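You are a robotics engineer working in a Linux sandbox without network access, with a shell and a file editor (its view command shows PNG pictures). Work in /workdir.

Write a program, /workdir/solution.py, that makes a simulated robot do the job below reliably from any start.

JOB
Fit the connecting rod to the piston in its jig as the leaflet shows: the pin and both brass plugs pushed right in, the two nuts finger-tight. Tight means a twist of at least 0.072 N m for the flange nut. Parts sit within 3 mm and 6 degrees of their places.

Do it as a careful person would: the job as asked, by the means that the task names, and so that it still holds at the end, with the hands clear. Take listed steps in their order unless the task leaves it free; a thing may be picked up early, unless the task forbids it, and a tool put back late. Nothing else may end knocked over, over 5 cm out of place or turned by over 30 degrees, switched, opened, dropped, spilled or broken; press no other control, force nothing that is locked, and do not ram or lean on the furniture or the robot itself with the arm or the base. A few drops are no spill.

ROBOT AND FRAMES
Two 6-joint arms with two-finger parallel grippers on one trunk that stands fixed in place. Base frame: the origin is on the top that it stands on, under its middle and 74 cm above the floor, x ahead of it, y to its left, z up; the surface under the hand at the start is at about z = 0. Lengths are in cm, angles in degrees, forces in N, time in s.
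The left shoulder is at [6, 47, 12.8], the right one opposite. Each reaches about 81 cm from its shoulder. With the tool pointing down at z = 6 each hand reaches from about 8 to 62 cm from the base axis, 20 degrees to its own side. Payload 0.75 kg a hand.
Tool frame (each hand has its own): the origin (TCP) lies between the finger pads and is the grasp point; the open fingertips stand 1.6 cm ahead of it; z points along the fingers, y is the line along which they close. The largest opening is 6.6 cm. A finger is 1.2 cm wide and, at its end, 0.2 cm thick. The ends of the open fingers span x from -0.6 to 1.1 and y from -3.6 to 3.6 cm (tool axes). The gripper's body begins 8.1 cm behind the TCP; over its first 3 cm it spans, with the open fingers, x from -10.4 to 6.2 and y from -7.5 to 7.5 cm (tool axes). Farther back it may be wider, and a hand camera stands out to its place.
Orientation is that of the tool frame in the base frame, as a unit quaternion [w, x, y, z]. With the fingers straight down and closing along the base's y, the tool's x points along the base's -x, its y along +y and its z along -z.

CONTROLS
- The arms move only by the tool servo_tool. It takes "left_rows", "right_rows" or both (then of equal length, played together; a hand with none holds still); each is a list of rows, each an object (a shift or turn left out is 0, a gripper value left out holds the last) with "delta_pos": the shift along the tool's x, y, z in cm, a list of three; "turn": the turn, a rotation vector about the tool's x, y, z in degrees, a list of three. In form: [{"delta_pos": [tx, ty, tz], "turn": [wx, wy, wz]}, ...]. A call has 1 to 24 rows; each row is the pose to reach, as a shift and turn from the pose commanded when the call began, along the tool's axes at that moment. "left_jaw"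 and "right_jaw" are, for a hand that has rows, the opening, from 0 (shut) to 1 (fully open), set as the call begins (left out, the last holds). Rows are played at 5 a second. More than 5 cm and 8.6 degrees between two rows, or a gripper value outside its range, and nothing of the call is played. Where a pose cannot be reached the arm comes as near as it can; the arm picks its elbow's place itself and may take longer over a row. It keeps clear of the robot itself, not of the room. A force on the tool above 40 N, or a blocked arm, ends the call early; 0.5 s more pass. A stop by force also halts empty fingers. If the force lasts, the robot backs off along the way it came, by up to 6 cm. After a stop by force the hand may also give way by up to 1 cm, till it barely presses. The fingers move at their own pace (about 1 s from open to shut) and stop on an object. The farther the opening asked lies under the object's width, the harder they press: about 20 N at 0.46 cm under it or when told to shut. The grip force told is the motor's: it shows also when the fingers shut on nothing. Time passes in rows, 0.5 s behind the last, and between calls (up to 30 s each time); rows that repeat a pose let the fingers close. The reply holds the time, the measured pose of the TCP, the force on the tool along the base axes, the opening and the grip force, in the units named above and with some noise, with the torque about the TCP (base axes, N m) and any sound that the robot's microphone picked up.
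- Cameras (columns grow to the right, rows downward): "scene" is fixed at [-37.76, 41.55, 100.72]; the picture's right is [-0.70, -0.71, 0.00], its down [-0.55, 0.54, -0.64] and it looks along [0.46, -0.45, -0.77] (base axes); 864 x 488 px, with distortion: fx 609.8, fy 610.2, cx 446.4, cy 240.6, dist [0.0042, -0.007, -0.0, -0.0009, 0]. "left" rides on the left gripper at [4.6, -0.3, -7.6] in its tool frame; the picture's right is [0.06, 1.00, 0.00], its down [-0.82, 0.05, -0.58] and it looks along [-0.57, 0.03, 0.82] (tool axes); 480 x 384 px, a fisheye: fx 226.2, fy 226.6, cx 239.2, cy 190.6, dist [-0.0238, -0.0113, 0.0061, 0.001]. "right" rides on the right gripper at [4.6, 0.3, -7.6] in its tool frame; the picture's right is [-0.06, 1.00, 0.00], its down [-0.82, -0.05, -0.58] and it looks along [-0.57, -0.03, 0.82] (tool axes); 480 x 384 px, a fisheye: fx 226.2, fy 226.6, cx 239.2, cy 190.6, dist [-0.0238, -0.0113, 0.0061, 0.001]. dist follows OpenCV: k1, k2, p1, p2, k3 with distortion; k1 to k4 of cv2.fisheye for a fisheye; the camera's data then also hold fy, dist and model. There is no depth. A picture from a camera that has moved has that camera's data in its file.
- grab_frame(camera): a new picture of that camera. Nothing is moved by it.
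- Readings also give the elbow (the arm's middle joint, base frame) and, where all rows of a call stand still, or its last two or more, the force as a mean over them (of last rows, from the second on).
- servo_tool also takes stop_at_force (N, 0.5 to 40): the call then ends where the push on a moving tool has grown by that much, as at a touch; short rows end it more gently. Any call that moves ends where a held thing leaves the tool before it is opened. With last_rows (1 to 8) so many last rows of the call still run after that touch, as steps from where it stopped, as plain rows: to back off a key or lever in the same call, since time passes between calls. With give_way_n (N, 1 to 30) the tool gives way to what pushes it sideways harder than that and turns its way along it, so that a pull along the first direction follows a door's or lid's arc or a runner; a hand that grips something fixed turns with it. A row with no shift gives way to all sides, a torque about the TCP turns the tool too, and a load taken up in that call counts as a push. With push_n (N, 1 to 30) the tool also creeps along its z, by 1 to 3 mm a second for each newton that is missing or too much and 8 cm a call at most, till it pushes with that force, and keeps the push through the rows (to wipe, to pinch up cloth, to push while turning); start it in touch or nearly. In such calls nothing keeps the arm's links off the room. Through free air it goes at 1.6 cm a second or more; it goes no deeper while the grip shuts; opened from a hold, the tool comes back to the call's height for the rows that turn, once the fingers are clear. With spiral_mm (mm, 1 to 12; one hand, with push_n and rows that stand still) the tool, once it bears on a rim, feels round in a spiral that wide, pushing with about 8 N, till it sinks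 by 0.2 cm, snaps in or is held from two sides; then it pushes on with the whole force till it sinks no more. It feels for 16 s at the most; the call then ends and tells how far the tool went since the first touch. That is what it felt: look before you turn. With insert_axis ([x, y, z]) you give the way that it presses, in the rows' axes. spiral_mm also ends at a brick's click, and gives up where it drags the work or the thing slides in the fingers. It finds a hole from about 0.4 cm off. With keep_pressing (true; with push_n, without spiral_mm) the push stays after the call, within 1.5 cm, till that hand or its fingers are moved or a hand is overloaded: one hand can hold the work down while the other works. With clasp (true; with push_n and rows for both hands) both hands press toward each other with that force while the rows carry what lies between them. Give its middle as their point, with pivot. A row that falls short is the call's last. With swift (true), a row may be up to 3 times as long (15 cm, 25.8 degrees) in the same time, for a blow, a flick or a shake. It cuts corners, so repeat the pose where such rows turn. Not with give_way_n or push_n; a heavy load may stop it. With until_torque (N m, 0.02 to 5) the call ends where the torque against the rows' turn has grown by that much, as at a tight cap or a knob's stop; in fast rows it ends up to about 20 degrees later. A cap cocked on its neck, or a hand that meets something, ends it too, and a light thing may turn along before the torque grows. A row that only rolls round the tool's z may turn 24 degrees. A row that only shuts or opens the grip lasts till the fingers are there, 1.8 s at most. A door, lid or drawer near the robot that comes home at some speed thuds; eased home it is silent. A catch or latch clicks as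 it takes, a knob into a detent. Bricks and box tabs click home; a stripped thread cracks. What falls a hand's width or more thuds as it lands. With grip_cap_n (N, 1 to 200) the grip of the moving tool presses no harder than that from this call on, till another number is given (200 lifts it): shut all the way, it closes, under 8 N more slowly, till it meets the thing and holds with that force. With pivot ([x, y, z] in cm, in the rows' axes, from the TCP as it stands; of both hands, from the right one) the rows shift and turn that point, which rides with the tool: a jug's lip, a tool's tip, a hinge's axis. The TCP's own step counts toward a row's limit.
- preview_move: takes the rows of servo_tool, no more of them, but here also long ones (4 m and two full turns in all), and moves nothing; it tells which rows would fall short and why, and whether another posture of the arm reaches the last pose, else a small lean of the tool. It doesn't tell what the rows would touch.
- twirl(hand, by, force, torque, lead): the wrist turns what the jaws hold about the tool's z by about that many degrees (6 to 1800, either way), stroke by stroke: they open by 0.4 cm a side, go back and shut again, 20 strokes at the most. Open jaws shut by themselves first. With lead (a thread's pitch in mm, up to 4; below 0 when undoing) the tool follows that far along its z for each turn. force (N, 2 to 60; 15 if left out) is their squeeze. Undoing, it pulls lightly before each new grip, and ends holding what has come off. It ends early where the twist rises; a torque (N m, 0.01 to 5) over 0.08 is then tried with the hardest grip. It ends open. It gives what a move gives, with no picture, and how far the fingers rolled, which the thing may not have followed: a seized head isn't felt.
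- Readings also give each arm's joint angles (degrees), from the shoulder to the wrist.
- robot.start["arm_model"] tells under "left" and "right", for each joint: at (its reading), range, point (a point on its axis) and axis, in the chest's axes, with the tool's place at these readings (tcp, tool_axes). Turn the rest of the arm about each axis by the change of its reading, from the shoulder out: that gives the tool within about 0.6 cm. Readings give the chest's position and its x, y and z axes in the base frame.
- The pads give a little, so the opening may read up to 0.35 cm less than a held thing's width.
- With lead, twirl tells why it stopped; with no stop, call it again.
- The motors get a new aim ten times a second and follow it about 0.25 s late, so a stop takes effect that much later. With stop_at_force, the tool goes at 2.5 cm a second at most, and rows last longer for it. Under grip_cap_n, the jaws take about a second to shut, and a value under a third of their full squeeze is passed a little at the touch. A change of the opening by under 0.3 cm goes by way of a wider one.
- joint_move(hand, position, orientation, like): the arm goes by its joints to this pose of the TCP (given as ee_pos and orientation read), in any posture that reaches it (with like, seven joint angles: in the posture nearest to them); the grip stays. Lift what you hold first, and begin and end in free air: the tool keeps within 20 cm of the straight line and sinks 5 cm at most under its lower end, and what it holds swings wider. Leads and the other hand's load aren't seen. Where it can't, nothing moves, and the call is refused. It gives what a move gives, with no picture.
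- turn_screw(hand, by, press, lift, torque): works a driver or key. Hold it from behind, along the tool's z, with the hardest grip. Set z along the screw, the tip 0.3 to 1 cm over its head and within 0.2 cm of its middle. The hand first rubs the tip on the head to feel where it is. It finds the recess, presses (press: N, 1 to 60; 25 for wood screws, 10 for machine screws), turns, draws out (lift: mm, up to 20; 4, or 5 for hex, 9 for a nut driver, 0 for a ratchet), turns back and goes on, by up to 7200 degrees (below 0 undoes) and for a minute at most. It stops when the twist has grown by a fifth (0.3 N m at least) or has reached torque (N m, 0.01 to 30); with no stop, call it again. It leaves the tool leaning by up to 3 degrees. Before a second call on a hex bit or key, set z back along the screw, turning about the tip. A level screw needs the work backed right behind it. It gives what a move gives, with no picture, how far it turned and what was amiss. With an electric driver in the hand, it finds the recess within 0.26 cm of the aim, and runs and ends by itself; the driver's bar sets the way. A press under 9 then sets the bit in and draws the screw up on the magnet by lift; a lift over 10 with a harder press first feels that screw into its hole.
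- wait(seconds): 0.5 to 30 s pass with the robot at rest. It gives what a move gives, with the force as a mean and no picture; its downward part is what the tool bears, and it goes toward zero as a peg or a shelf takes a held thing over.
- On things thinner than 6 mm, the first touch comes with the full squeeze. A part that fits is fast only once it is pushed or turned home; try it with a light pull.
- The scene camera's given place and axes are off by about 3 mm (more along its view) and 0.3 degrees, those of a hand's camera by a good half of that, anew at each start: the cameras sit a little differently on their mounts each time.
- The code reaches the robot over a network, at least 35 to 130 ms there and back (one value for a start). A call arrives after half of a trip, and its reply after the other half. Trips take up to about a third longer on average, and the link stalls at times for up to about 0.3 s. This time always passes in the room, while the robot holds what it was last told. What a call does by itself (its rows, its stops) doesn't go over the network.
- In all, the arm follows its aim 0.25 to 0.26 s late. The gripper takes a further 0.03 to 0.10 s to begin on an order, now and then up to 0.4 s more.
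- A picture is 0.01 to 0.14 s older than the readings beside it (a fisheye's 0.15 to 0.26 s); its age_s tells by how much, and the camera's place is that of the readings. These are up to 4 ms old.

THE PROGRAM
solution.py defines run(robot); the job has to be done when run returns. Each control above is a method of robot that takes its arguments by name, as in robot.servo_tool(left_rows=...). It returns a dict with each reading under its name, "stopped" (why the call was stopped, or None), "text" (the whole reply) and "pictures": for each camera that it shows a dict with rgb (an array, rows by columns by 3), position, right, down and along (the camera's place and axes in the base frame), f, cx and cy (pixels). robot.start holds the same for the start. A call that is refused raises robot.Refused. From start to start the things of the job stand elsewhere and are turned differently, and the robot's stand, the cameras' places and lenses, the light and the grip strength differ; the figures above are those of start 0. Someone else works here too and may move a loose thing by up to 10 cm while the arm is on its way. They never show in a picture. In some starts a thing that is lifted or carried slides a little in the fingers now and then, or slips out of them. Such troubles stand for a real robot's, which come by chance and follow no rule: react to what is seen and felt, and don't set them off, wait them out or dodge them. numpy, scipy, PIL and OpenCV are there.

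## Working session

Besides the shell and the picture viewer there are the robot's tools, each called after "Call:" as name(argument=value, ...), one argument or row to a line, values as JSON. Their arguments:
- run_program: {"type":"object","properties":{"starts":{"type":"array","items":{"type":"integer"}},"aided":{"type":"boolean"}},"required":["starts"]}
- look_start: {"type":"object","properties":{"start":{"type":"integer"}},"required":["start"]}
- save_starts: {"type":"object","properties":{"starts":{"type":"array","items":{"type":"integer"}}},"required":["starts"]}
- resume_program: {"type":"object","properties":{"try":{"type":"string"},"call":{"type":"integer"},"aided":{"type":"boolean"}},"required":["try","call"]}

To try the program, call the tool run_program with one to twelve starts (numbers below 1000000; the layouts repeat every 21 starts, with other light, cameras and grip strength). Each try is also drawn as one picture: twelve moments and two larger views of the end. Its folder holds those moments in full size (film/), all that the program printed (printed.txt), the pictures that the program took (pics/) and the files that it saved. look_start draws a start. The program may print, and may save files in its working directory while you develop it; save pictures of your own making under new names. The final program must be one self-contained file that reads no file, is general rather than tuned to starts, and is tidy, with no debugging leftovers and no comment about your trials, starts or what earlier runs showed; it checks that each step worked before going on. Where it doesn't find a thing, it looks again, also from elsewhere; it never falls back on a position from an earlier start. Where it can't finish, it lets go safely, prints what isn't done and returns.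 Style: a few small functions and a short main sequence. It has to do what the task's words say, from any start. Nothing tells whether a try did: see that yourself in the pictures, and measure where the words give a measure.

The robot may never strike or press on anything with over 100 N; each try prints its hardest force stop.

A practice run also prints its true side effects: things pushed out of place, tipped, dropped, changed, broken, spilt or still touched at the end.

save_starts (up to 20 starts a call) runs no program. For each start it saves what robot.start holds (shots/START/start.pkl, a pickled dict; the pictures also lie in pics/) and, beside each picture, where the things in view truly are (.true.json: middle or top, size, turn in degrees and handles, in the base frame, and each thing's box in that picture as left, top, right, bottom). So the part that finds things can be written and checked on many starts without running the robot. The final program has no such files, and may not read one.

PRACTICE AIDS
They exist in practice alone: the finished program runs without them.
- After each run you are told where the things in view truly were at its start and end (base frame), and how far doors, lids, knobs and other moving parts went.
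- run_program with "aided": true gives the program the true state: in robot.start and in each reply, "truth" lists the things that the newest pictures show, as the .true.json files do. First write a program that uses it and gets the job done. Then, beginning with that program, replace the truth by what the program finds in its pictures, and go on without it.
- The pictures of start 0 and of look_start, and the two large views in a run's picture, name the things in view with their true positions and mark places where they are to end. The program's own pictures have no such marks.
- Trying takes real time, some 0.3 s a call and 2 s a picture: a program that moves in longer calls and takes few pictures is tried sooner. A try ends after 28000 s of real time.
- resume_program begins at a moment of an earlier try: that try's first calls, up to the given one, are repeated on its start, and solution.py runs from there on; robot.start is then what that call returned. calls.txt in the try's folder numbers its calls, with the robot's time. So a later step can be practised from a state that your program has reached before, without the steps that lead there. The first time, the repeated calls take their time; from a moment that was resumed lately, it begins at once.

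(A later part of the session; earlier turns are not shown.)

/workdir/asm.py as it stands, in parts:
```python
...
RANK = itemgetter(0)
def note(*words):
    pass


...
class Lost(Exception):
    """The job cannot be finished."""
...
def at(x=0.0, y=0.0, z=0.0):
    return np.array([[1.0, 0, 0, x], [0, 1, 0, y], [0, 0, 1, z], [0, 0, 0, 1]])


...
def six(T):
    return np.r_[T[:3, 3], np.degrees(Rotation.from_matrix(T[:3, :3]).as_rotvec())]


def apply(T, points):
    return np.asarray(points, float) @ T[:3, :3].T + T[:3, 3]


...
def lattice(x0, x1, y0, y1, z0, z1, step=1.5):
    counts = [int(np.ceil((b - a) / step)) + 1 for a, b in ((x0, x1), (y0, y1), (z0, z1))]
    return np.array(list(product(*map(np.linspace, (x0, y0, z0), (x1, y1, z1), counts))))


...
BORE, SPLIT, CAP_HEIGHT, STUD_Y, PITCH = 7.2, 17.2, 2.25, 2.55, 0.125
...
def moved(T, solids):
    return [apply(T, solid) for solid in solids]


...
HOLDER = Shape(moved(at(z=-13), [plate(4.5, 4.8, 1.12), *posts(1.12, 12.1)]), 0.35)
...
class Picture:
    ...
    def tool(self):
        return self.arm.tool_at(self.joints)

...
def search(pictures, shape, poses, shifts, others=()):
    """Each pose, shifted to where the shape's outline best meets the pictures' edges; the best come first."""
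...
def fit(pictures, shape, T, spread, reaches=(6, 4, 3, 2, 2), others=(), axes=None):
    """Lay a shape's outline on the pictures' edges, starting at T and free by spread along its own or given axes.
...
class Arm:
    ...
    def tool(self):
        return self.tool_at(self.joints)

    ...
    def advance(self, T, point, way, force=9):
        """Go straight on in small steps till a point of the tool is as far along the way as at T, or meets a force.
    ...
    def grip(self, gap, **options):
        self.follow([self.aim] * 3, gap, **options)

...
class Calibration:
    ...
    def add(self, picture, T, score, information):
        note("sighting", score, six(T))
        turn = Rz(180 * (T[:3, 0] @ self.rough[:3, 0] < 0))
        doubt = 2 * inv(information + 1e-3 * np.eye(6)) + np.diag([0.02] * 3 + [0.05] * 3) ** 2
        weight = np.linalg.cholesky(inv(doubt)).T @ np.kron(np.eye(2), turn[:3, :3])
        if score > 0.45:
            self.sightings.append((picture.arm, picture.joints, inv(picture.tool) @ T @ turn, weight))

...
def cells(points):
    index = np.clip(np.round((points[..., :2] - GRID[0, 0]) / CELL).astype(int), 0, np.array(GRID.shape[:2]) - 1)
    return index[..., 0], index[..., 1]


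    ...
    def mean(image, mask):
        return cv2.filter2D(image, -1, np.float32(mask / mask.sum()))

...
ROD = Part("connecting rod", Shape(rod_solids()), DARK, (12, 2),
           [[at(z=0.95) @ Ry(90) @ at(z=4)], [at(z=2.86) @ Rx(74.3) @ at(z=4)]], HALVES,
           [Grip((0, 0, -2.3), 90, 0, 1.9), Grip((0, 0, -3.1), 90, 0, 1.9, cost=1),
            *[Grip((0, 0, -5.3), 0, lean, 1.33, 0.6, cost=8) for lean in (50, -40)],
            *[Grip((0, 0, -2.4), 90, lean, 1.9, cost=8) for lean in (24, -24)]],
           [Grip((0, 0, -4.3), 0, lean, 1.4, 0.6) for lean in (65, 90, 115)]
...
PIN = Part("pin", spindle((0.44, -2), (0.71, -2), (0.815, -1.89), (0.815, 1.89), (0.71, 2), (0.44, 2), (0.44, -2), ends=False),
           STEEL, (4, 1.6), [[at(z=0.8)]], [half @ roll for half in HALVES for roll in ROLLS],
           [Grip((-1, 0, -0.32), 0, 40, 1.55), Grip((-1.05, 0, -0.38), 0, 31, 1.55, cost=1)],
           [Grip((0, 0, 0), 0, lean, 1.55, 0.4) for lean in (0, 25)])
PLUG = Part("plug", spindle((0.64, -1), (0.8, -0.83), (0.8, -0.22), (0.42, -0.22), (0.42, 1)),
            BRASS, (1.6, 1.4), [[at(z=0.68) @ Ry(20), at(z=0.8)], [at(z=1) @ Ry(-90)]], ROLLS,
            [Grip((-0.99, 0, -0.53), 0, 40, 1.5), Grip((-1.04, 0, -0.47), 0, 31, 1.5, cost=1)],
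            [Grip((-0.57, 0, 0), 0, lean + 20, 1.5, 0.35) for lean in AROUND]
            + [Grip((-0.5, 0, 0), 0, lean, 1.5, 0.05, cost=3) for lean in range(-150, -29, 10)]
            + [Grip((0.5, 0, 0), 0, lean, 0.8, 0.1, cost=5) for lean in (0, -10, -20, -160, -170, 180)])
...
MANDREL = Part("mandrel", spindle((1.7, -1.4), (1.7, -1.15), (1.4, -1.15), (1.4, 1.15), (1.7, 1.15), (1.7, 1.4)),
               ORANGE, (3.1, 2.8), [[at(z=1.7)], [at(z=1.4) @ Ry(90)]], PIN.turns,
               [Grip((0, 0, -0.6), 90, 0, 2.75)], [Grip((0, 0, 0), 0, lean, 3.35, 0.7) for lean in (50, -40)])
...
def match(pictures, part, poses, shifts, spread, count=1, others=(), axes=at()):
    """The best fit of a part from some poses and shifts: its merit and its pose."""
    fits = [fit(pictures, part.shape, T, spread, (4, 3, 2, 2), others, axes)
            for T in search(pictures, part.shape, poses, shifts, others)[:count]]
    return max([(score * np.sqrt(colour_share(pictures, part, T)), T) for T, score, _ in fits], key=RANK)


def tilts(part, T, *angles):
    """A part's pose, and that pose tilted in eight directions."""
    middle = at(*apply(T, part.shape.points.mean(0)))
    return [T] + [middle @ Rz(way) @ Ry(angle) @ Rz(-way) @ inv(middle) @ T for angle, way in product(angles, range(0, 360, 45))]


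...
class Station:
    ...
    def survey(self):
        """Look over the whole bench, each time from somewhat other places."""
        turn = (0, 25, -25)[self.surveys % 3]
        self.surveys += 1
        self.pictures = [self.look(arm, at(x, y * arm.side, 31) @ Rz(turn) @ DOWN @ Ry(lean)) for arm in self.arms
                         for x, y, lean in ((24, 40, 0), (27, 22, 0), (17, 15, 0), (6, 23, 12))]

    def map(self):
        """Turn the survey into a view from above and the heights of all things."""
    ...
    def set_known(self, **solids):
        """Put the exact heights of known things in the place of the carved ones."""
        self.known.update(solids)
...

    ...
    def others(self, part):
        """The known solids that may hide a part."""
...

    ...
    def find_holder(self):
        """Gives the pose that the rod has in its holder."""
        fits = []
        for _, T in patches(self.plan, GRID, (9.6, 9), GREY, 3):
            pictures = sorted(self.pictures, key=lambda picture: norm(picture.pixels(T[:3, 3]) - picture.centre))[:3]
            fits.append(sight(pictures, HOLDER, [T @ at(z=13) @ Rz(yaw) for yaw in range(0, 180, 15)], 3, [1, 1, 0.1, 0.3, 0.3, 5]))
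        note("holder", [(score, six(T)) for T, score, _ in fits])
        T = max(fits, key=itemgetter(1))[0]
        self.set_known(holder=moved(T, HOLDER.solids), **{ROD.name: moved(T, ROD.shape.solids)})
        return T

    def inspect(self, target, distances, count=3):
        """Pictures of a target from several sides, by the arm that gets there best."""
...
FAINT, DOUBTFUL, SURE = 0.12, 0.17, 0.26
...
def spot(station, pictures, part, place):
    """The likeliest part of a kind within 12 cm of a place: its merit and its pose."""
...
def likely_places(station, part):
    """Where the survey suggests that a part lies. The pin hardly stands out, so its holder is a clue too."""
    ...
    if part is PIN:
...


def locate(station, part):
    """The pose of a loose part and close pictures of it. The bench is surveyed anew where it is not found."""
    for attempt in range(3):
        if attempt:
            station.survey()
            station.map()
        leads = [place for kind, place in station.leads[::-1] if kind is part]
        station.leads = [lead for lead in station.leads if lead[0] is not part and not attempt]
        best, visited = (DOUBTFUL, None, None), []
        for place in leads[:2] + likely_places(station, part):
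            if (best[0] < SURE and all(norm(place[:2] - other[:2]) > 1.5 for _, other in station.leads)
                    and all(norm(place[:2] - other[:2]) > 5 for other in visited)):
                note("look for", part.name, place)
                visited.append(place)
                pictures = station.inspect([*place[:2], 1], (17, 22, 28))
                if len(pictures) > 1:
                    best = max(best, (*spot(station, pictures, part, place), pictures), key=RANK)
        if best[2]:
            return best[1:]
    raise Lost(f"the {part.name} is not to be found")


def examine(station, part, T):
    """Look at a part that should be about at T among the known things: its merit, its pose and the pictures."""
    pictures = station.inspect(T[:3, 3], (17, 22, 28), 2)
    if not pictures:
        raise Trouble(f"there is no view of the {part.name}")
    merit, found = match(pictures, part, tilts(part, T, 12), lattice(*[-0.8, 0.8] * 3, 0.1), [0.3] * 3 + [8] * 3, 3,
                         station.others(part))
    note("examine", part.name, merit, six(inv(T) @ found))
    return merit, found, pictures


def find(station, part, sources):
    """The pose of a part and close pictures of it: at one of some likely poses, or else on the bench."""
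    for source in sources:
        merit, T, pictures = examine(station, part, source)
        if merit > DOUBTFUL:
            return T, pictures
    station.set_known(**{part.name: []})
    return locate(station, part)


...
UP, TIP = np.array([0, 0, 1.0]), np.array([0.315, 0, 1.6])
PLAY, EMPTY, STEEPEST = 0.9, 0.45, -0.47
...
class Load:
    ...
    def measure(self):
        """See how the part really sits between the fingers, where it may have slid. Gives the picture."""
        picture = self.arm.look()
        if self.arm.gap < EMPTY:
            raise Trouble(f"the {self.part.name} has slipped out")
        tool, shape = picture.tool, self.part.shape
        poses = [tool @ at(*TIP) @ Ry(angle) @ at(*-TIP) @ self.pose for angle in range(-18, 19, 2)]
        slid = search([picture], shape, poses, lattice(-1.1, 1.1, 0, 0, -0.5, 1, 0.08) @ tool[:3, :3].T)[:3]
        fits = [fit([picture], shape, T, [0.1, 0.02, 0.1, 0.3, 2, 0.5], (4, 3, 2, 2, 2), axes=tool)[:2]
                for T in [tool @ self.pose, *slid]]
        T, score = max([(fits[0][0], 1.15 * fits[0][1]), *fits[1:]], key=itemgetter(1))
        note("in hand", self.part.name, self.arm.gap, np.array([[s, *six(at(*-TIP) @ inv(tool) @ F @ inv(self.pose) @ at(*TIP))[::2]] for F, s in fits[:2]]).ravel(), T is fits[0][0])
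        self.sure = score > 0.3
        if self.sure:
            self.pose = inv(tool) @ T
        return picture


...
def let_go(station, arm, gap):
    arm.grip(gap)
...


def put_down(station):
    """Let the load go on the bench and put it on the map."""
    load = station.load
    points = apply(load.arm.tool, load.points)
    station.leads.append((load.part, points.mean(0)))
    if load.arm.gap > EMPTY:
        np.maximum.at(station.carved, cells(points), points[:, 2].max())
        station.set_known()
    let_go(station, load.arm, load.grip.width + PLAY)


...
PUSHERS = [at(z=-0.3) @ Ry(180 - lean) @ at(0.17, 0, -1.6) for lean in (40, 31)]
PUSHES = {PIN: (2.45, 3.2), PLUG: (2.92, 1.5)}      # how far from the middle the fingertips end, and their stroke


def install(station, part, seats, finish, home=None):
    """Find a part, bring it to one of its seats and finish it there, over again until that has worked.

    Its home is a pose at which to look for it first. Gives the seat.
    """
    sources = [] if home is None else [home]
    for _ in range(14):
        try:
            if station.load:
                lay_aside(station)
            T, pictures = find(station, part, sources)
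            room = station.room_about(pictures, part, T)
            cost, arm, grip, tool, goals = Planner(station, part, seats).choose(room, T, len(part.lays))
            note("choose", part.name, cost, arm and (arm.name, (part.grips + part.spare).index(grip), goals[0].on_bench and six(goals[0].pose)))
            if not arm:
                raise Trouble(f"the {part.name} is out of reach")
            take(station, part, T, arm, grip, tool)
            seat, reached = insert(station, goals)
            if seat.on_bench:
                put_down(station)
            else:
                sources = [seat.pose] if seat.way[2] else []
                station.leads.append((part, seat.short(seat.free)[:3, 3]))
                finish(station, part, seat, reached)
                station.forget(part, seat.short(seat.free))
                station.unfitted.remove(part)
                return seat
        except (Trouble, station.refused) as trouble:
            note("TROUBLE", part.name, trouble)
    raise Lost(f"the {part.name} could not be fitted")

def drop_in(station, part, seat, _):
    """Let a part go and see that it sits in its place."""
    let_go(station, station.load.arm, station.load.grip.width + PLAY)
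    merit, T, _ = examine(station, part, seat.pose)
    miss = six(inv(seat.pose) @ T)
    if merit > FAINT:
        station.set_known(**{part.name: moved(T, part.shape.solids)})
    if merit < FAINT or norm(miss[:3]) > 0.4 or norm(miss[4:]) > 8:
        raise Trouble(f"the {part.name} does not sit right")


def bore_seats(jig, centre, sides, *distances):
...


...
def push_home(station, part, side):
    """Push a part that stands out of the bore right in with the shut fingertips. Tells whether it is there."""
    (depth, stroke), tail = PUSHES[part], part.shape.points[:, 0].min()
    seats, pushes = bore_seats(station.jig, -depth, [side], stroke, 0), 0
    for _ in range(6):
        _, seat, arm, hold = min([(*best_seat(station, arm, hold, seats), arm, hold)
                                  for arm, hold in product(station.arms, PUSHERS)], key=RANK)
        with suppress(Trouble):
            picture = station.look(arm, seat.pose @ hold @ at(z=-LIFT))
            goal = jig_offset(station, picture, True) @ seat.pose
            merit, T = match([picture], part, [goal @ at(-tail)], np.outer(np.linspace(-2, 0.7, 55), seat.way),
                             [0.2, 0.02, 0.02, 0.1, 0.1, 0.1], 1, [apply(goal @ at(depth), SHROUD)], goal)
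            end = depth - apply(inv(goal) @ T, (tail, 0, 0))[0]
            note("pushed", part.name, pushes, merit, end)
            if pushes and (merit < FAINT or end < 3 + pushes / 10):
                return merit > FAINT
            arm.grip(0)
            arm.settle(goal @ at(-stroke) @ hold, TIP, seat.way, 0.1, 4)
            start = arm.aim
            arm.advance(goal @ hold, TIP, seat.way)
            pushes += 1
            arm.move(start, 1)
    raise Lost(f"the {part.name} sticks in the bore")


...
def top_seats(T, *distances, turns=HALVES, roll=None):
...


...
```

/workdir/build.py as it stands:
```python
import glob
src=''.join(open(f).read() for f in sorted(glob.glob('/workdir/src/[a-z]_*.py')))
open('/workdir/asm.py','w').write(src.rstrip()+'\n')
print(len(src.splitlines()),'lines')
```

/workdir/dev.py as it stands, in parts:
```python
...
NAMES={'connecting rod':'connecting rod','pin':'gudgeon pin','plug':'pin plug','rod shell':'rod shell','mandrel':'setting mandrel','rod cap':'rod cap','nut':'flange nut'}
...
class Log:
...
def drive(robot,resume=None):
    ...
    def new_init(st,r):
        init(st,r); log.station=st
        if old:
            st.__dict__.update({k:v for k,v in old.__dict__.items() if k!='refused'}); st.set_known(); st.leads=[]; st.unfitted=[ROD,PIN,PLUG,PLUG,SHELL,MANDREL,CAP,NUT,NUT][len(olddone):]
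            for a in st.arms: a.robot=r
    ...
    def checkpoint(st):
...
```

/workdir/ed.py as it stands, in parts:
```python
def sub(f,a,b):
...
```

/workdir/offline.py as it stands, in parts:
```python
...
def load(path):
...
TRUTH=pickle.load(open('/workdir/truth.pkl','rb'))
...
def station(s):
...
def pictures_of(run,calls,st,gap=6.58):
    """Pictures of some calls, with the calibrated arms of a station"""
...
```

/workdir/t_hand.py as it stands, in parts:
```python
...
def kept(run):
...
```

```bash
cd /workdir && cat ed.py && cat > p2.py <<'E'
from ed import sub
sub('j','''        slid = search([picture], shape, poses, lattice(-1.1, 1.1, 0, 0, -0.5, 1, 0.08) @ tool[:3, :3].T)[:3]
        fits = [fit([picture], shape, T, [0.1, 0.02, 0.1, 0.3, 2, 0.5], (4, 3, 2, 2, 2), axes=tool)[:2]
                for T in [tool @ self.pose, *slid]]
        T, score = max([(fits[0][0], 1.15 * fits[0][1]), *fits[1:]], key=itemgetter(1))
        note("in hand", self.part.name, self.arm.gap, np.array([[s, *six(at(*-TIP) @ inv(tool) @ F @ inv(self.pose) @ at(*TIP))[::2]] for F, s in fits[:2]]).ravel(), T is fits[0][0])
''','''        downward, anywhere = lattice(0, 0, 0, 0, -1.2, 0.5, 0.05), lattice(-1.1, 1.1, 0, 0, -0.5, 1, 0.08) @ tool[:3, :3].T
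        guesses = [(1.15, tool @ self.pose)] + [(trust, T) for trust, slides in ((1, downward), (0.72, anywhere))
                                                for T in search([picture], shape, poses, slides)[:2]]
        fits = [(trust, *fit([picture], shape, T, [0.1, 0.02, 0.1, 0.3, 2, 0.5], (4, 3, 2, 2, 2), axes=tool))
                for trust, T in guesses]
        trust, T, score, _ = max(fits, key=lambda option: option[0] * option[2])
        note("in hand", self.part.name, self.arm.gap, trust, score, six(at(*-TIP) @ inv(tool) @ T @ inv(self.pose) @ at(*TIP))[::2])
''')
sub('j','''        self.sure = score > 0.3
''','''        self.sure = score > 0.28
''')
sub('j','''    load = station.load
    points = apply(load.arm.tool, load.points)
    station.leads.append((load.part, points.mean(0)))
    if load.arm.gap > EMPTY:
        np.maximum.at(station.carved, cells(points), points[:, 2].max())
        station.set_known()
    let_go(station, load.arm, load.grip.width + PLAY)
''','''    load = station.load
    station.leads.append((load.part, apply(load.arm.tool, load.points).mean(0)))
    station.set_known(**{load.part.name: moved(load.arm.tool @ load.pose, load.part.shape.solids)})
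    let_go(station, load.arm, load.grip.width + PLAY)
''')
sub('j','"""Let the load go on the bench and put it on the map."""','"""Let the load go, if it has not slipped out, and mark where it was."""')
sub('i','''def examine(station, part, T):
    """Look at a part that should be about at T among the known things: its merit, its pose and the pictures."""
''','''def examine(station, part, T, reach=0.8):
    """Look at a part that should be within some reach of T among the known things: its merit, its pose and the pictures."""
''')
sub('i','''    merit, found = match(pictures, part, tilts(part, T, 12), lattice(*[-0.8, 0.8] * 3, 0.1), [0.3] * 3 + [8] * 3, 3,
                         station.others(part))
    note("examine", part.name, merit, six(inv(T) @ found))
''','''    shifts = lattice(-reach, reach, -reach, reach, -0.8, reach, 0.1)
    merit, found = match(pictures, part, tilts(part, T, *np.arange(12, 16 * reach, 12)), shifts, [0.3] * 3 + [8] * 3, 3,
                         station.others(part))
    note("examine", part.name, merit, six(inv(T) @ found))
    if merit > FAINT:
        station.set_known(**{part.name: moved(found, part.shape.solids)})
''')
sub('i','''def find(station, part, sources):
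    """The pose of a part and close pictures of it: at one of some likely poses, or else on the bench."""
    for source in sources:
        merit, T, pictures = examine(station, part, source)
        if merit > DOUBTFUL:
            return T, pictures
''','''def find(station, part, homes):
    """The pose of a part and close pictures of it: in one of its homes, if it was last there, or else on the bench."""
    for home in homes:
        if any(kind is part and norm(place[:2] - home[:2, 3]) < 4 for kind, place in station.leads):
            merit, T, pictures = examine(station, part, home, 2)
            if merit > DOUBTFUL:
                return T, pictures
''')
sub('h','''        self.set_known(holder=moved(T, HOLDER.solids), **{ROD.name: moved(T, ROD.shape.solids)})
''','''        self.set_known(holder=moved(T, HOLDER.solids), **{ROD.name: moved(T, ROD.shape.solids)})
        self.leads.append((ROD, T[:3, 3]))
''')
sub('k','''def install(station, part, seats, finish, home=None):
    """Find a part, bring it to one of its seats and finish it there, over again until that has worked.

    Its home is a pose at which to look for it first. Gives the seat.
    """
    sources = [] if home is None else [home]
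''','''def install(station, part, seats, finish, *homes):
    """Find a part, bring it to one of its seats and finish it there, over again until that has worked. Gives the seat.

    Homes are the poses off the bench in which it may be found.
    """
    homes = [seat.pose for seat in seats[:1] if seat.way[2]] + list(homes)
''')
sub('k','find(station, part, sources)','find(station, part, homes)')
sub('k','''                sources = [seat.pose] if seat.way[2] else []
''','')
sub('k','''    if merit > FAINT:
        station.set_known(**{part.name: moved(T, part.shape.solids)})
    if merit < FAINT or norm(miss[:3]) > 0.4 or norm(miss[4:]) > 8:
''','''    if merit < FAINT or norm(miss[:3]) > 0.4 or norm(miss[4:]) > 8 or abs(miss[3]) > 13 and part is not MANDREL:
''')
sub('k','''PUSHES = {PIN: (2.45, 3.2), PLUG: (2.92, 1.5)}      # how far from the middle the fingertips end, and their stroke
''','''# How far from the middle the fingertips end, their stroke, and the least merit of a part that is seen in the bore.
PUSHES = {PIN: (2.45, 3.5, 0.06), PLUG: (2.92, 1.5, 0.14)}
''')
sub('k','''    (depth, stroke), tail = PUSHES[part], part.shape.points[:, 0].min()
    seats, pushes = bore_seats(station.jig, -depth, [side], stroke, 0), 0
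    for _ in range(6):
''','''    (depth, stroke, faint), tail = PUSHES[part], part.shape.points[:, 0].min()
    seats, missing = bore_seats(station.jig, -depth, [side], stroke, 0), np.inf
    for attempt, rise in enumerate((0, 0.1, 0.25, -0.1, 0.4, 0, 0.25, 0)):
''')
sub('k','np.outer(np.linspace(-2, 0.7, 55), seat.way)','np.outer(np.arange(-stroke, 0.7, 0.05), seat.way)')
sub('k','''            note("pushed", part.name, pushes, merit, end)
            if pushes and (merit < FAINT or end < 3 + pushes / 10):
                return merit > FAINT
            arm.grip(0)
''','''            note("pushed", part.name, attempt, merit, end, missing)
            if missing < 0.3 + attempt / 20 and (merit < FAINT or end < 3 + attempt / 10):
                return merit > faint
            goal = at(z=rise) @ goal
            arm.grip(0)
''')
sub('k','''            arm.advance(goal @ hold, TIP, seat.way)
            pushes += 1
''','''            missing = arm.advance(goal @ hold, TIP, seat.way, 9 + attempt)
''')
E
python p2.py && python build.py && grep -n "find_holder\|holder_pose" dev.py asm.py
```

```text
def sub(f,a,b):
    import glob
    f=glob.glob(f'/workdir/src/{f}_*.py')[0]
    s=open(f).read(); assert s.count(a)>=1,(f,a); open(f,'w').write(s.replace(a,b,1))
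1616 lines
dev.py:66:        real={k:getattr(Station,k) for k in('survey','calibrate','find_holder')}
dev.py:67:        for k in real: setattr(Station,k,lambda st:old.holder_pose)
dev.py:78:        if not done: st.holder_pose=a[2] if len(a)>2 else None; log.note('cal',[x.error for x in st.arms],six(st.jig)); checkpoint(st)
asm.py:1064:    def find_holder(self):
asm.py:1591:    install(station, ROD, top_seats(station.jig @ at(z=SPLIT), 4.3, 0.05), drop_in, station.find_holder())
```

```bash
cd /workdir && cat > t_moved.py <<'E'
from t_hand import *
import glob,os
from dev import NAMES
for r in sorted(glob.glob('runs/03[4-9]_*')+glob.glob('runs/04*')):
    run=os.path.basename(r)
    if not os.path.exists(r+'/keep.pkl'): continue
    s=int(run.split('start')[1])%21
    if s not in TRUTH: continue
    T0={}
    for t in TRUTH[s]: T0.setdefault(t['name'],[]).append(np.array(t['centre']))
    seen=set(); held=set()
    for k in kept(run):
        for name,ts in k[5].items():
            for t in ts:
                if name in T0 and name not in held and name not in seen and not(k[1]=='in hand' and NAMES[k[2]]==name):
                    d=min(norm(c-t['centre']) for c in T0[name])
                    if d>1 and len(T0[name])>=len(ts): print(run,k[0],k[1],k[2],'|',name,round(d,1),t['centre']); seen.add(name)
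        if k[1]=='in hand': held.add(NAMES[k[2]])
E
python - <<'E'
import pickle
T=pickle.load(open('/workdir/truth.pkl','rb')); print(type(T),list(T)[:30]); x=T[0]; print(type(x), x if not isinstance(x,list) else x[:2])
E
```

```text
<class 'dict'> [0, 1, 2, 3, 4, 5, 6, 7, 8, 9, 10, 11, 12, 13, 14, 15, 16, 17, 18, 19]
<class 'list'> [{'name': 'connecting rod', 'centre': [30.3, 6.0, 9.0], 'size': [1.9, 7.0, 14.5], 'yaw': -74.0, 'tilt': 0, 'foot_top_z': [1.8, 16.3], 'box': [444, 82, 481, 124]}, {'name': 'gudgeon pin', 'centre': [2.8, 20.1, 0.8], 'size': [4.0, 1.6, 1.6], 'yaw': -11.0, 'tilt': 0, 'foot_top_z': [0.0, 1.6]}]
```

```bash
cd /workdir && python t_moved.py; grep -h "no longer there" -B3 runs/029_*/log.txt | cut -c1-200
```

```text
034_start12 235 last look plug | pin plug 6.5 [24.0, 16.7, 1.0]
034_start13 96 last look pin | gudgeon pin 7.0 [17.4, 34.7, 0.8]
034_start15 358 last look mandrel | setting mandrel 7.9 [30.6, 10.9, 1.7]
036_start17 501 examine connecting rod | connecting rod 17.6 [16.0, 0.0, 13.3]
036_start17 501 examine connecting rod | gudgeon pin 31.8 [16.0, 0.1, 7.2]
036_start17 501 examine connecting rod | pin plug 18.5 [15.9, -1.7, 7.2]
036_start17 501 examine connecting rod | rod shell 23.4 [16.0, -0.1, 16.4]
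036_start17 501 examine connecting rod | setting mandrel 41.4 [16.0, 0.0, 17.2]
036_start17 501 examine connecting rod | rod cap 28.0 [16.0, 0.0, 18.3]
037_start19 308 last look plug | setting mandrel 10.2 [31.3, -3.1, 1.7]
[238 542s] route 26 0.0 0.0
[240 550s] route 17 0.0 0.0
[242 556s] last look pin 0.0 [1.56 1.14 0.01] [0.   0.04 2.46] TRUE [([4.1, 29.0, 0.8], -108.0, 118)]
[242 556s] TROUBLE pin the pin is no longer there
--
[107 192s] choose pin direct 23.09 seat 0.38 detour 6.51 (np.float64(6.4506228709674645), 'left', array([35.5,  9.5,  0.8,  0. ,  0. , 60. ]))
[107 192s] route 18 5.48 0.3
[109 200s] last look pin 0.02 [ 0.29  0.07 -0.  ] [ 0.19 -0.    0.77] TRUE [([4.0, 17.5, 0.8], -92.0, 14)]
[109 200s] TROUBLE pin the pin is no longer there
```

```bash
cd /workdir && cat > p3.py <<'E'
from ed import sub
import re,glob
f=glob.glob('src/i_*.py')[0]; s=open(f).read()
a=s.index('def locate('); b=s.index('def examine('); c=s.index('def find(')
s=s[:a]+'''def comb(station, part, places):
    """Look closely at places on the bench till a part is surely found: its merit, its pose and the pictures."""
    best, visited = (DOUBTFUL, None, None), []
    for place in places:
        if (best[0] < SURE and all(norm(place[:2] - other[:2]) > 1.5 for _, other in station.leads)
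                and all(norm(place[:2] - other[:2]) > 5 for other in visited)):
            note("look for", part.name, place)
            visited.append(place)
            pictures = station.inspect([*place[:2], 1], (17, 22, 28))
            if len(pictures) > 1:
                best = max(best, (*spot(station, pictures, part, place), pictures), key=RANK)
    return best


'''+s[b:c]+'''def find(station, part, seat):
    """The pose of a part and close pictures of it: by its seat or holder if it was last there, or else on the bench.

    The bench is surveyed anew where it is not found.
    """
    for attempt in range(3):
        if attempt:
            station.survey()
            station.map()
            station.find_holder()
        leads = [place for kind, place in station.leads[::-1] if kind is part]
        for home in [seat.pose] * bool(seat.way[2]) + [station.holder] * (part is ROD):
            if any(norm(place[:2] - home[:2, 3]) < 4 for place in leads):
                merit, T, pictures = examine(station, part, home, 2)
                if merit > DOUBTFUL:
                    return T, pictures
        station.set_known(**{part.name: []})
        station.leads = [lead for lead in station.leads if lead[0] is not part and not attempt]
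        _, T, pictures = comb(station, part, leads[:2] + likely_places(station, part))
        if pictures:
            return T, pictures
    raise Lost(f"the {part.name} is not to be found")


'''
open(f,'w').write(s)
sub('h','"""Gives the pose that the rod has in its holder."""','"""Find the rod\'s holder. Its pose is that of the rod in it."""')
sub('h','''        T = max(fits, key=itemgetter(1))[0]
        self.set_known(holder=moved(T, HOLDER.solids), **{ROD.name: moved(T, ROD.shape.solids)})
        self.leads.append((ROD, T[:3, 3]))
        return T
''','''        self.holder = max(fits, key=itemgetter(1))[0]
        self.set_known(holder=moved(self.holder, HOLDER.solids))
        if ROD in self.unfitted:
            self.set_known(**{ROD.name: moved(self.holder, ROD.shape.solids)})
            self.leads.append((ROD, self.holder[:3, 3]))
''')
sub('k','''def install(station, part, seats, finish, *homes):
    """Find a part, bring it to one of its seats and finish it there, over again until that has worked. Gives the seat.

    Homes are the poses off the bench in which it may be found.
    """
    homes = [seat.pose for seat in seats[:1] if seat.way[2]] + list(homes)
''','''def install(station, part, seats, finish):
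    """Find a part, bring it to one of its seats and finish it there, over again until that has worked. Gives the seat."""
''')
sub('k','find(station, part, homes)','find(station, part, seats[0])')
sub('k','''    install(station, ROD, top_seats(station.jig @ at(z=SPLIT), 4.3, 0.05), drop_in, station.find_holder())
''','''    station.find_holder()
    install(station, ROD, top_seats(station.jig @ at(z=SPLIT), 4.3, 0.05), drop_in)
''')
d=open('dev.py').read()
d=d.replace("lambda st:old.holder_pose","lambda st:None").replace("st.holder_pose=a[2] if len(a)>2 else None; ","").replace("st.set_known(); st.leads=[];","st.set_known(); st.holder=getattr(old,'holder',getattr(old,'holder_pose',None)); st.leads=[(ROD,st.holder[:3,3])]*(not olddone);")
open('dev.py','w').write(d)
E
python p3.py && python build.py && cat > t_ex.py <<'E'
from t_hand import *
run='037_start2'; st=checkpoint(run,0)
import subprocess
print(subprocess.getoutput(f'grep -n grab runs/{run}/calls.txt | sed -n 17,26p | cut -c1-80'))
pics=pictures_of(run,[64,66,68],st); T=st.jig@at(z=SPLIT); part=ROD; reach=2
st.known.pop('connecting rod')
for pp in ([pics[0],pics[1]],[pics[1],pics[2]]):
    t=time.time(); shifts = lattice(-reach, reach, -reach, reach, -0.8, reach, 0.1)
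    merit, found = match(pp, part, tilts(part, T, *np.arange(12, 16 * reach, 12)), shifts, [0.3] * 3 + [8] * 3, 3,st.others(part)); print(merit,six(inv(T)@found),time.time()-t)
E
python t_ex.py
```

```text
1619 lines
37:37 66.3 s grab_frame
39:39 70.0 s grab_frame
41:41 74.1 s grab_frame
51:51 88.3 s grab_frame
55:55 99.0 s grab_frame
60:60 108.4 s grab_frame
62:62 112.1 s grab_frame
64:64 119.4 s grab_frame
66:66 123.1 s grab_frame
68:68 126.9 s grab_frame
0.20182784354986086 [-0.65  0.54  1.4  -0.58 -0.02 -1.26] 0.9457492828369141
0.2287091933878053 [-0.67  0.7   1.37  0.32 -2.85 -0.53] 0.855741024017334
```

Call:
run_program(
  starts=[46,47,48,49,50,51,63,44,60,4],
  aided=true,
)

```text
start 46: the program ran to its end; ended at 1123 s after 519 calls; force stops 0; side effects: none; picture: runs/038_start46/film.png
truly, at the start (base frame, cm): connecting rod middle [28.3, 17.1, 9.0], turned -120.0 degrees; gudgeon pin middle [-6.2, 28.2, 0.8], turned 124.0 degrees; pin plug middle [9.1, 21.2, 0.7], turned -142.0 degrees; pin plug middle [-3.1, 34.8, 0.7], turned -112.0 degrees; rod shell middle [18.4, -12.6, 1.1], turned -93.0 degrees; setting mandrel middle [7.0, -32.6, 1.7], turned 28.0 degrees; rod cap middle [7.2, -15.3, 1.1], turned -65.0 degrees; flange nut middle [-7.7, -21.0, 0.5], turned 96.0 degrees; flange nut middle [9.8, -27.5, 0.5], turned -90.0 degrees; leaflet middle [34.4, -27.7, 13.3], turned -83.0 degrees; piston middle [11.0, 5.0, 7.1], turned -90.0 degrees; rod holder middle [28.3, 17.1, 6.1], turned -120.0 degrees; mandrel holder middle [16.0, -19.1, 1.1], turned -85.0 degrees; nut holder middle [4.0, -24.0, 0.9], turned -90.0 degrees; pin holder middle [3.0, 31.0, 1.1], turned -90.0 degrees
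truly, at the end (base frame, cm): connecting rod middle [11.0, 5.0, 13.3], turned 90.0 degrees; rod shell middle [19.0, -15.1, 1.1], turned -15.0 degrees; setting mandrel middle [7.0, -32.6, 1.7], turned 28.0 degrees; rod cap middle [7.2, -15.3, 1.1], turned -65.0 degrees; flange nut middle [-7.7, -21.0, 0.5], turned 96.0 degrees; flange nut middle [9.8, -27.5, 0.5], turned -90.0 degrees; leaflet middle [34.4, -27.7, 13.3], turned -83.0 degrees; blue bench bin middle [54.0, 52.0, 3.8], turned -87.0 degrees; rod holder middle [28.0, 17.4, 6.1], turned -120.0 degrees; pin holder middle [3.0, 31.0, 1.1], turned -90.0 degrees; mandrel holder middle [16.0, -19.1, 1.1], turned -85.0 degrees
Stopped because the rod shell could not be fitted. Not done: rod shell, mandrel, rod cap, nut, nut

start 47: the program ran to its end; ended at 1677 s after 792 calls; force stops 0; side effects: none; picture: runs/038_start47/film.png
truly, at the start (base frame, cm): connecting rod middle [33.5, 15.4, 9.0], turned -98.0 degrees; gudgeon pin middle [3.1, 25.1, 0.8], turned -36.0 degrees; pin plug middle [12.2, 10.9, 0.7], turned 37.0 degrees; pin plug middle [18.3, 35.6, 1.0], turned -11.0 degrees; rod shell middle [15.8, -19.7, 0.8], turned -90.0 degrees; setting mandrel middle [9.8, -12.7, 1.7], turned 122.0 degrees; rod cap middle [32.1, 4.1, 1.1], turned -34.0 degrees; flange nut middle [-0.5, -25.6, 0.5], turned -112.0 degrees; flange nut middle [3.5, -26.5, 0.5], turned 61.0 degrees; rod holder middle [33.5, 15.4, 6.1], turned -98.0 degrees; piston middle [16.0, 0.0, 7.1], turned -90.0 degrees; leaflet middle [51.5, -17.0, 13.3], turned -94.0 degrees; mandrel holder middle [21.0, -24.0, 1.1], turned -90.0 degrees; pin holder middle [15.2, 30.4, 1.1], turned -74.0 degrees;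 nut holder middle [9.0, -29.0, 0.9], turned -90.0 degrees
truly, at the end (base frame, cm): connecting rod middle [16.0, 0.0, 13.3], turned -90.0 degrees; pin plug middle [16.0, 1.7, 7.2], turned 90.0 degrees; pin plug middle [16.0, -1.9, 7.2], turned -90.0 degrees; setting mandrel middle [16.0, 0.0, 17.2], turned 90.0 degrees; rod cap middle [16.0, 0.0, 18.3], turned -90.0 degrees; flange nut middle [18.5, 0.0, 19.9], turned -45.0 degrees; flange nut middle [13.4, 0.0, 19.9], turned -133.0 degrees; pin holder middle [15.2, 30.4, 1.1], turned -74.0 degrees; mandrel holder middle [21.0, -24.0, 1.1], turned -90.0 degrees; nut holder middle [9.0, -29.0, 0.9], turned -90.0 degrees; rod holder middle [33.3, 15.6, 6.1], turned -98.0 degrees; blue bench bin middle [59.0, 47.0, 3.8], turned -87.0 degrees

start 48: the program ran to its end; ended at 1440 s after 721 calls; force stops 0; side effects: none; picture: runs/038_start48/film.png
truly, at the start (base frame, cm): connecting rod middle [31.9, 16.9, 9.0], turned -61.0 degrees; pin plug middle [12.1, 13.1, 0.7], turned -42.0 degrees; pin plug middle [14.3, 36.5, 0.7], turned 131.0 degrees; rod shell middle [7.5, -17.0, 0.8], turned -37.0 degrees; setting mandrel middle [18.4, -11.6, 1.7], turned -89.0 degrees; rod cap middle [22.6, -38.5, 1.1], turned -132.0 degrees; flange nut middle [12.1, -18.6, 0.5], turned 174.0 degrees; flange nut middle [13.5, -23.2, 0.5], turned 0.0 degrees; leaflet middle [49.5, -24.5, 13.3], turned -72.0 degrees; mandrel holder middle [21.0, -24.0, 1.1], turned -90.0 degrees; nut holder middle [9.0, -29.0, 0.9], turned -90.0 degrees; blue bench bin middle [59.0, 47.0, 3.8], turned -87.0 degrees; rod holder middle [31.9, 16.9, 6.1], turned -61.0 degrees; pin holder middle [11.7, 25.5,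 1.1], turned -98.0 degrees
truly, at the end (base frame, cm): connecting rod middle [16.0, 0.0, 13.3], turned -90.0 degrees; pin plug middle [16.0, 1.8, 7.2], turned 90.0 degrees; pin plug middle [16.0, -1.8, 7.2], turned -90.0 degrees; setting mandrel middle [16.0, 0.0, 17.2], turned -90.0 degrees; rod cap middle [16.0, 0.0, 18.3], turned 90.0 degrees; flange nut middle [13.4, 0.0, 19.9], turned 132.0 degrees; flange nut middle [18.5, 0.0, 19.9], turned 14.0 degrees; mandrel holder middle [21.0, -24.0, 1.1], turned -90.0 degrees; leaflet middle [49.5, -24.5, 13.3], turned -72.0 degrees; nut holder middle [9.0, -29.0, 0.9], turned -90.0 degrees; pin holder middle [11.7, 25.5, 1.1], turned -98.0 degrees; rod holder middle [31.7, 17.2, 6.1], turned -61.0 degrees; blue bench bin middle [59.0, 47.0, 3.8], turned -87.0 degrees

start 49: the program ran to its end; ended at 2146 s after 924 calls; force stops 0; side effects: none; picture: runs/038_start49/film.png
truly, at the start (base frame, cm): connecting rod middle [25.0, 22.8, 9.0], turned -109.0 degrees; gudgeon pin middle [7.5, 20.6, 1.2], turned 146.0 degrees; pin plug middle [11.9, 9.5, 0.7], turned 33.0 degrees; pin plug middle [4.1, 29.9, 0.7], turned -168.0 degrees; rod shell middle [26.5, 10.5, 0.8], turned 25.0 degrees; setting mandrel middle [22.1, -11.7, 1.7], turned -16.0 degrees; rod cap middle [3.1, -15.6, 1.1], turned 140.0 degrees; flange nut middle [14.3, -26.4, 0.5], turned -1.0 degrees; flange nut middle [3.2, -30.9, 1.7], turned 64.0 degrees; piston middle [16.0, 0.0, 7.1], turned -90.0 degrees; leaflet middle [50.1, -23.1, 13.3], turned -72.0 degrees; rod holder middle [25.0, 22.8, 6.1], turned -109.0 degrees; mandrel holder middle [21.0, -24.0, 1.1], turned -90.0 degrees; pin holder middle [11.2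, 20.3, 1.1], turned -102.0 degrees; nut holder middle [3.5, -27.3, 0.9], turned -126.0 degrees
truly, at the end (base frame, cm): connecting rod middle [16.0, 0.0, 13.3], turned 90.0 degrees; pin plug middle [16.0, -1.7, 7.2], turned -90.0 degrees; pin plug middle [16.0, 1.8, 7.2], turned 90.0 degrees; setting mandrel middle [16.0, 0.0, 17.2], turned -90.0 degrees; rod cap middle [16.0, 0.1, 18.3], turned 90.0 degrees; flange nut middle [13.4, 0.0, 19.9], turned 107.0 degrees; flange nut middle [18.5, 0.0, 19.9], turned 132.0 degrees; rod holder middle [24.7, 23.2, 6.1], turned -109.0 degrees; mandrel holder middle [21.0, -24.0, 1.1], turned -90.0 degrees; leaflet middle [50.1, -23.1, 13.3], turned -72.0 degrees; nut holder middle [3.5, -27.3, 0.9], turned -126.0 degrees; pin holder middle [11.3, 20.3, 1.1], turned -102.0 degrees

start 50: the program ran to its end; ended at 1779 s after 940 calls; force stops 0; side effects: none; picture: runs/038_start50/film.png
truly, at the start (base frame, cm): connecting rod middle [4.7, -16.0, 9.0], turned 104.0 degrees; gudgeon pin middle [37.2, -24.8, 1.2], turned -161.0 degrees; pin plug middle [24.8, -18.9, 0.7], turned 73.0 degrees; pin plug middle [27.1, -43.4, 0.7], turned -175.0 degrees; rod shell middle [8.8, 25.0, 0.8], turned 63.0 degrees; setting mandrel middle [7.9, 11.2, 1.7], turned 66.0 degrees; rod cap middle [33.1, 37.3, 1.1], turned 148.0 degrees; flange nut middle [34.0, 21.6, 0.5], turned 25.0 degrees; flange nut middle [32.7, 26.4, 0.5], turned 1.0 degrees; nut holder middle [26.0, 24.0, 0.9], turned 90.0 degrees; pin holder middle [33.5, -28.7, 1.1], turned 90.0 degrees; mandrel holder middle [6.4, 20.7, 1.1], turned 120.0 degrees; piston middle [19.0, -5.0, 7.1], turned 90.0 degrees
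truly, at the end (base frame, cm): connecting rod middle [19.0, -5.0, 13.3], turned -90.0 degrees; pin plug middle [19.0, -3.3, 7.2], turned 90.0 degrees; pin plug middle [19.0, -6.8, 7.2], turned -90.0 degrees; setting mandrel middle [19.0, -5.0, 17.2], turned -90.0 degrees; rod cap middle [19.0, -5.0, 18.3], turned 90.0 degrees; flange nut middle [21.5, -5.0, 19.9], turned 134.0 degrees; flange nut middle [16.4, -5.0, 19.9], turned 136.0 degrees; pin holder middle [33.2, -28.7, 1.1], turned 88.0 degrees; nut holder middle [26.0, 24.0, 0.9], turned 90.0 degrees

start 51: the program ran to its end; ended at 1433 s after 732 calls; force stops 0; side effects: none; picture: runs/038_start51/film.png
truly, at the start (base frame, cm): connecting rod middle [34.3, 15.5, 9.0], turned -84.0 degrees; gudgeon pin middle [-0.1, 26.3, 0.8], turned 57.0 degrees; pin plug middle [4.4, 19.7, 0.7], turned -175.0 degrees; pin plug middle [15.5, 35.8, 0.7], turned 19.0 degrees; rod shell middle [23.0, 12.1, 0.8], turned -3.0 degrees; setting mandrel middle [27.4, -31.1, 1.7], turned 60.0 degrees; rod cap middle [33.4, 3.4, 1.1], turned -176.0 degrees; flange nut middle [5.6, -19.4, 0.5], turned -69.0 degrees; flange nut middle [1.1, -27.4, 0.5], turned 114.0 degrees; rod holder middle [34.3, 15.5, 6.1], turned -84.0 degrees; piston middle [16.0, 0.0, 7.1], turned -90.0 degrees; leaflet middle [45.2, -24.9, 13.3], turned -79.0 degrees; mandrel holder middle [21.0, -24.0, 1.1], turned -90.0 degrees; pin holder middle [13.2, 26.0, 1.1], turned -118.0 degrees; nut holder middle [9.0, -29.0, 0.9], turned -90.0 degrees
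truly, at the end (base frame, cm): connecting rod middle [16.0, 0.0, 13.3], turned 90.0 degrees; pin plug middle [16.0, 1.8, 7.2], turned 90.0 degrees; pin plug middle [16.0, -1.8, 7.2], turned -90.0 degrees; setting mandrel middle [16.0, 0.0, 17.2], turned -90.0 degrees; rod cap middle [16.0, 0.0, 18.3], turned -91.0 degrees; flange nut middle [18.5, 0.0, 19.9], turned 75.0 degrees; flange nut middle [13.4, 0.0, 19.9], turned -105.0 degrees; leaflet middle [45.2, -24.9, 13.3], turned -79.0 degrees; mandrel holder middle [21.0, -24.0, 1.1], turned -90.0 degrees; pin holder middle [13.2, 26.0, 1.1], turned -118.0 degrees; nut holder middle [9.0, -29.0, 0.9], turned -90.0 degrees; rod holder middle [34.2, 15.6, 6.1], turned -84.0 degrees

start 63: the program ran to its end; ended at 1724 s after 834 calls; force stops 0; side effects: none; picture: runs/038_start63/film.png
truly, at the start (base frame, cm): connecting rod middle [30.3, 6.0, 9.0], turned -74.0 degrees; gudgeon pin middle [2.8, 20.1, 0.8], turned -11.0 degrees; pin plug middle [9.9, 5.4, 0.7], turned 93.0 degrees; pin plug middle [11.6, 32.6, 0.7], turned 94.0 degrees; rod shell middle [17.4, 7.5, 0.8], turned 124.0 degrees; setting mandrel middle [17.0, -35.0, 1.7], turned -5.0 degrees; rod cap middle [13.5, -19.4, 1.1], turned -42.0 degrees; flange nut middle [2.8, -18.1, 0.5], turned 156.0 degrees; flange nut middle [20.1, -43.5, 0.5], turned -81.0 degrees; leaflet middle [41.9, -36.0, 13.3], turned -82.0 degrees; mandrel holder middle [22.1, -32.6, 1.1], turned -72.0 degrees; nut holder middle [9.0, -34.0, 0.9], turned -90.0 degrees; piston middle [16.0, -5.0, 7.1], turned -90.0 degrees; blue bench bin middle [59.0, 42.0, 3.8], turned -87.0 degrees; pin holder middle [15.6, 21.7, 1.1], turned -73.0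 degrees
truly, at the end (base frame, cm): connecting rod middle [16.0, -5.0, 13.3], turned -91.0 degrees; pin plug middle [16.0, -3.4, 7.2], turned 90.0 degrees; pin plug middle [16.0, -7.0, 7.2], turned -90.0 degrees; setting mandrel middle [16.0, -4.9, 17.2], turned 89.0 degrees; rod cap middle [16.0, -5.0, 18.3], turned -91.0 degrees; flange nut middle [13.4, -5.0, 19.9], turned 134.0 degrees; flange nut middle [18.5, -5.0, 19.9], turned 13.0 degrees; leaflet middle [41.9, -36.0, 13.3], turned -82.0 degrees; mandrel holder middle [22.1, -32.6, 1.1], turned -72.0 degrees; nut holder middle [9.0, -34.0, 0.9], turned -90.0 degrees; pin holder middle [15.6, 21.7, 1.1], turned -73.0 degrees; blue bench bin middle [59.0, 42.0, 3.8], turned -87.0 degrees

start 44: the program ran to its end; ended at 1468 s after 752 calls; force stops 0; side effects: none; picture: runs/038_start44/film.png
truly, at the start (base frame, cm): connecting rod middle [-0.7, -26.0, 9.0], turned 115.0 degrees; gudgeon pin middle [29.4, -35.7, 0.8], turned -173.0 degrees; pin plug middle [28.5, -26.4, 0.7], turned -56.0 degrees; pin plug middle [31.7, -40.5, 0.7], turned 78.0 degrees; rod shell middle [9.7, -5.3, 1.8], turned -46.0 degrees; setting mandrel middle [19.9, -5.9, 2.7], turned 120.0 degrees; rod cap middle [21.3, 8.0, 1.1], turned -16.0 degrees; flange nut middle [30.8, 19.1, 0.5], turned -147.0 degrees; flange nut middle [15.0, 25.8, 0.5], turned 99.0 degrees; pin holder middle [22.0, -36.0, 1.1], turned 90.0 degrees; piston middle [14.0, -10.0, 7.1], turned 90.0 degrees; nut holder middle [21.0, 19.0, 0.9], turned 90.0 degrees; rod holder middle [-0.7, -26.0, 6.1], turned 115.0 degrees
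truly, at the end (base frame, cm): connecting rod middle [14.0, -10.0, 13.3], turned 90.0 degrees; pin plug middle [14.0, -8.1, 7.2], turned 90.0 degrees; pin plug middle [14.0, -11.7, 7.2], turned -90.0 degrees; setting mandrel middle [14.0, -10.1, 17.2], turned -90.0 degrees; rod cap middle [14.0, -10.0, 18.3], turned 90.0 degrees; flange nut middle [16.6, -10.0, 19.9], turned 148.0 degrees; flange nut middle [11.5, -10.0, 19.9], turned 42.0 degrees; pin holder middle [22.0, -36.0, 1.1], turned 90.0 degrees; nut holder middle [21.0, 19.0, 0.9], turned 90.0 degrees; rod holder middle [-0.6, -26.4, 6.1], turned 115.0 degrees

start 60: the program ran to its end; ended at 1510 s after 780 calls; force stops 0; side effects: none; picture: runs/038_start60/film.png
truly, at the start (base frame, cm): connecting rod middle [2.5, -21.4, 9.0], turned 67.0 degrees; gudgeon pin middle [28.7, -37.4, 0.8], turned -138.0 degrees; pin plug middle [20.2, -20.9, 0.7], turned -92.0 degrees; pin plug middle [26.1, -46.6, 0.7], turned 14.0 degrees; rod shell middle [16.4, -20.1, 0.8], turned 2.0 degrees; setting mandrel middle [11.8, 24.4, 1.7], turned 180.0 degrees; rod cap middle [31.9, 17.6, 1.1], turned -130.0 degrees; flange nut middle [21.6, 10.4, 0.5], turned -45.0 degrees; flange nut middle [23.1, 7.0, 0.5], turned -96.0 degrees; pin holder middle [22.0, -36.0, 1.1], turned 90.0 degrees; piston middle [14.0, -10.0, 7.1], turned 90.0 degrees; rod holder middle [2.5, -21.4, 6.1], turned 67.0 degrees; nut holder middle [21.0, 19.0, 0.9], turned 90.0 degrees
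truly, at the end (base frame, cm): connecting rod middle [14.0, -10.0, 13.3], turned -90.0 degrees; pin plug middle [14.0, -8.2, 7.2], turned 90.0 degrees; pin plug middle [14.0, -11.8, 7.2], turned -90.0 degrees; setting mandrel middle [14.0, -10.0, 17.2], turned 90.0 degrees; rod cap middle [14.0, -10.0, 18.3], turned 90.0 degrees; flange nut middle [16.5, -10.0, 19.9], turned 12.0 degrees; flange nut middle [11.4, -10.0, 19.9], turned 109.0 degrees; pin holder middle [22.0, -36.0, 1.1], turned 90.0 degrees; nut holder middle [21.0, 19.0, 0.9], turned 90.0 degrees

start 4: the program ran to its end; ended at 1264 s after 562 calls; force stops 0; side effects: none; picture: runs/038_start4/film.png
truly, at the start (base frame, cm): connecting rod middle [28.3, 17.1, 9.0], turned -120.0 degrees; gudgeon pin middle [-6.2, 28.2, 0.8], turned 124.0 degrees; pin plug middle [9.1, 21.2, 0.7], turned -142.0 degrees; pin plug middle [-3.1, 34.7, 0.7], turned -112.0 degrees; rod shell middle [18.4, -12.6, 1.1], turned -93.0 degrees; setting mandrel middle [7.0, -32.6, 1.7], turned 28.0 degrees; rod cap middle [7.2, -15.3, 1.1], turned -65.0 degrees; flange nut middle [-7.7, -21.0, 0.5], turned 96.0 degrees; flange nut middle [9.8, -27.5, 0.5], turned -90.0 degrees; leaflet middle [34.4, -27.7, 13.3], turned -83.0 degrees; piston middle [11.0, 5.0, 7.1], turned -90.0 degrees; rod holder middle [28.3, 17.1, 6.1], turned -120.0 degrees; mandrel holder middle [16.0, -19.1, 1.1], turned -85.0 degrees; nut holder middle [4.0, -24.0, 0.9], turned -90.0 degrees; pin holder middle [3.0, 31.0, 1.1], turned -90.0 degrees
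truly, at the end (base frame, cm): connecting rod middle [11.0, 5.0, 13.3], turned 90.0 degrees; gudgeon pin middle [11.0, 5.0, 7.2], turned -90.0 degrees; pin plug middle [31.2, 2.1, 0.7], turned 149.0 degrees; rod shell middle [18.4, -12.6, 1.1], turned -93.0 degrees; setting mandrel middle [7.0, -32.6, 1.7], turned 28.0 degrees; rod cap middle [7.2, -15.3, 1.1], turned -65.0 degrees; flange nut middle [-7.7, -21.0, 0.5], turned 96.0 degrees; flange nut middle [9.8, -27.5, 0.5], turned -90.0 degrees; leaflet middle [34.4, -27.7, 13.3], turned -83.0 degrees; rod holder middle [27.4, 18.5, 6.1], turned -117.0 degrees; blue bench bin middle [54.0, 52.0, 3.8], turned -87.0 degrees; pin holder middle [3.0, 31.0, 1.1], turned -90.0 degrees; mandrel holder middle [16.0, -19.1, 1.1], turned -85.0 degrees
Stopped because the plug could not be fitted. Not done: plug, rod shell, mandrel, rod cap, nut, nut
```

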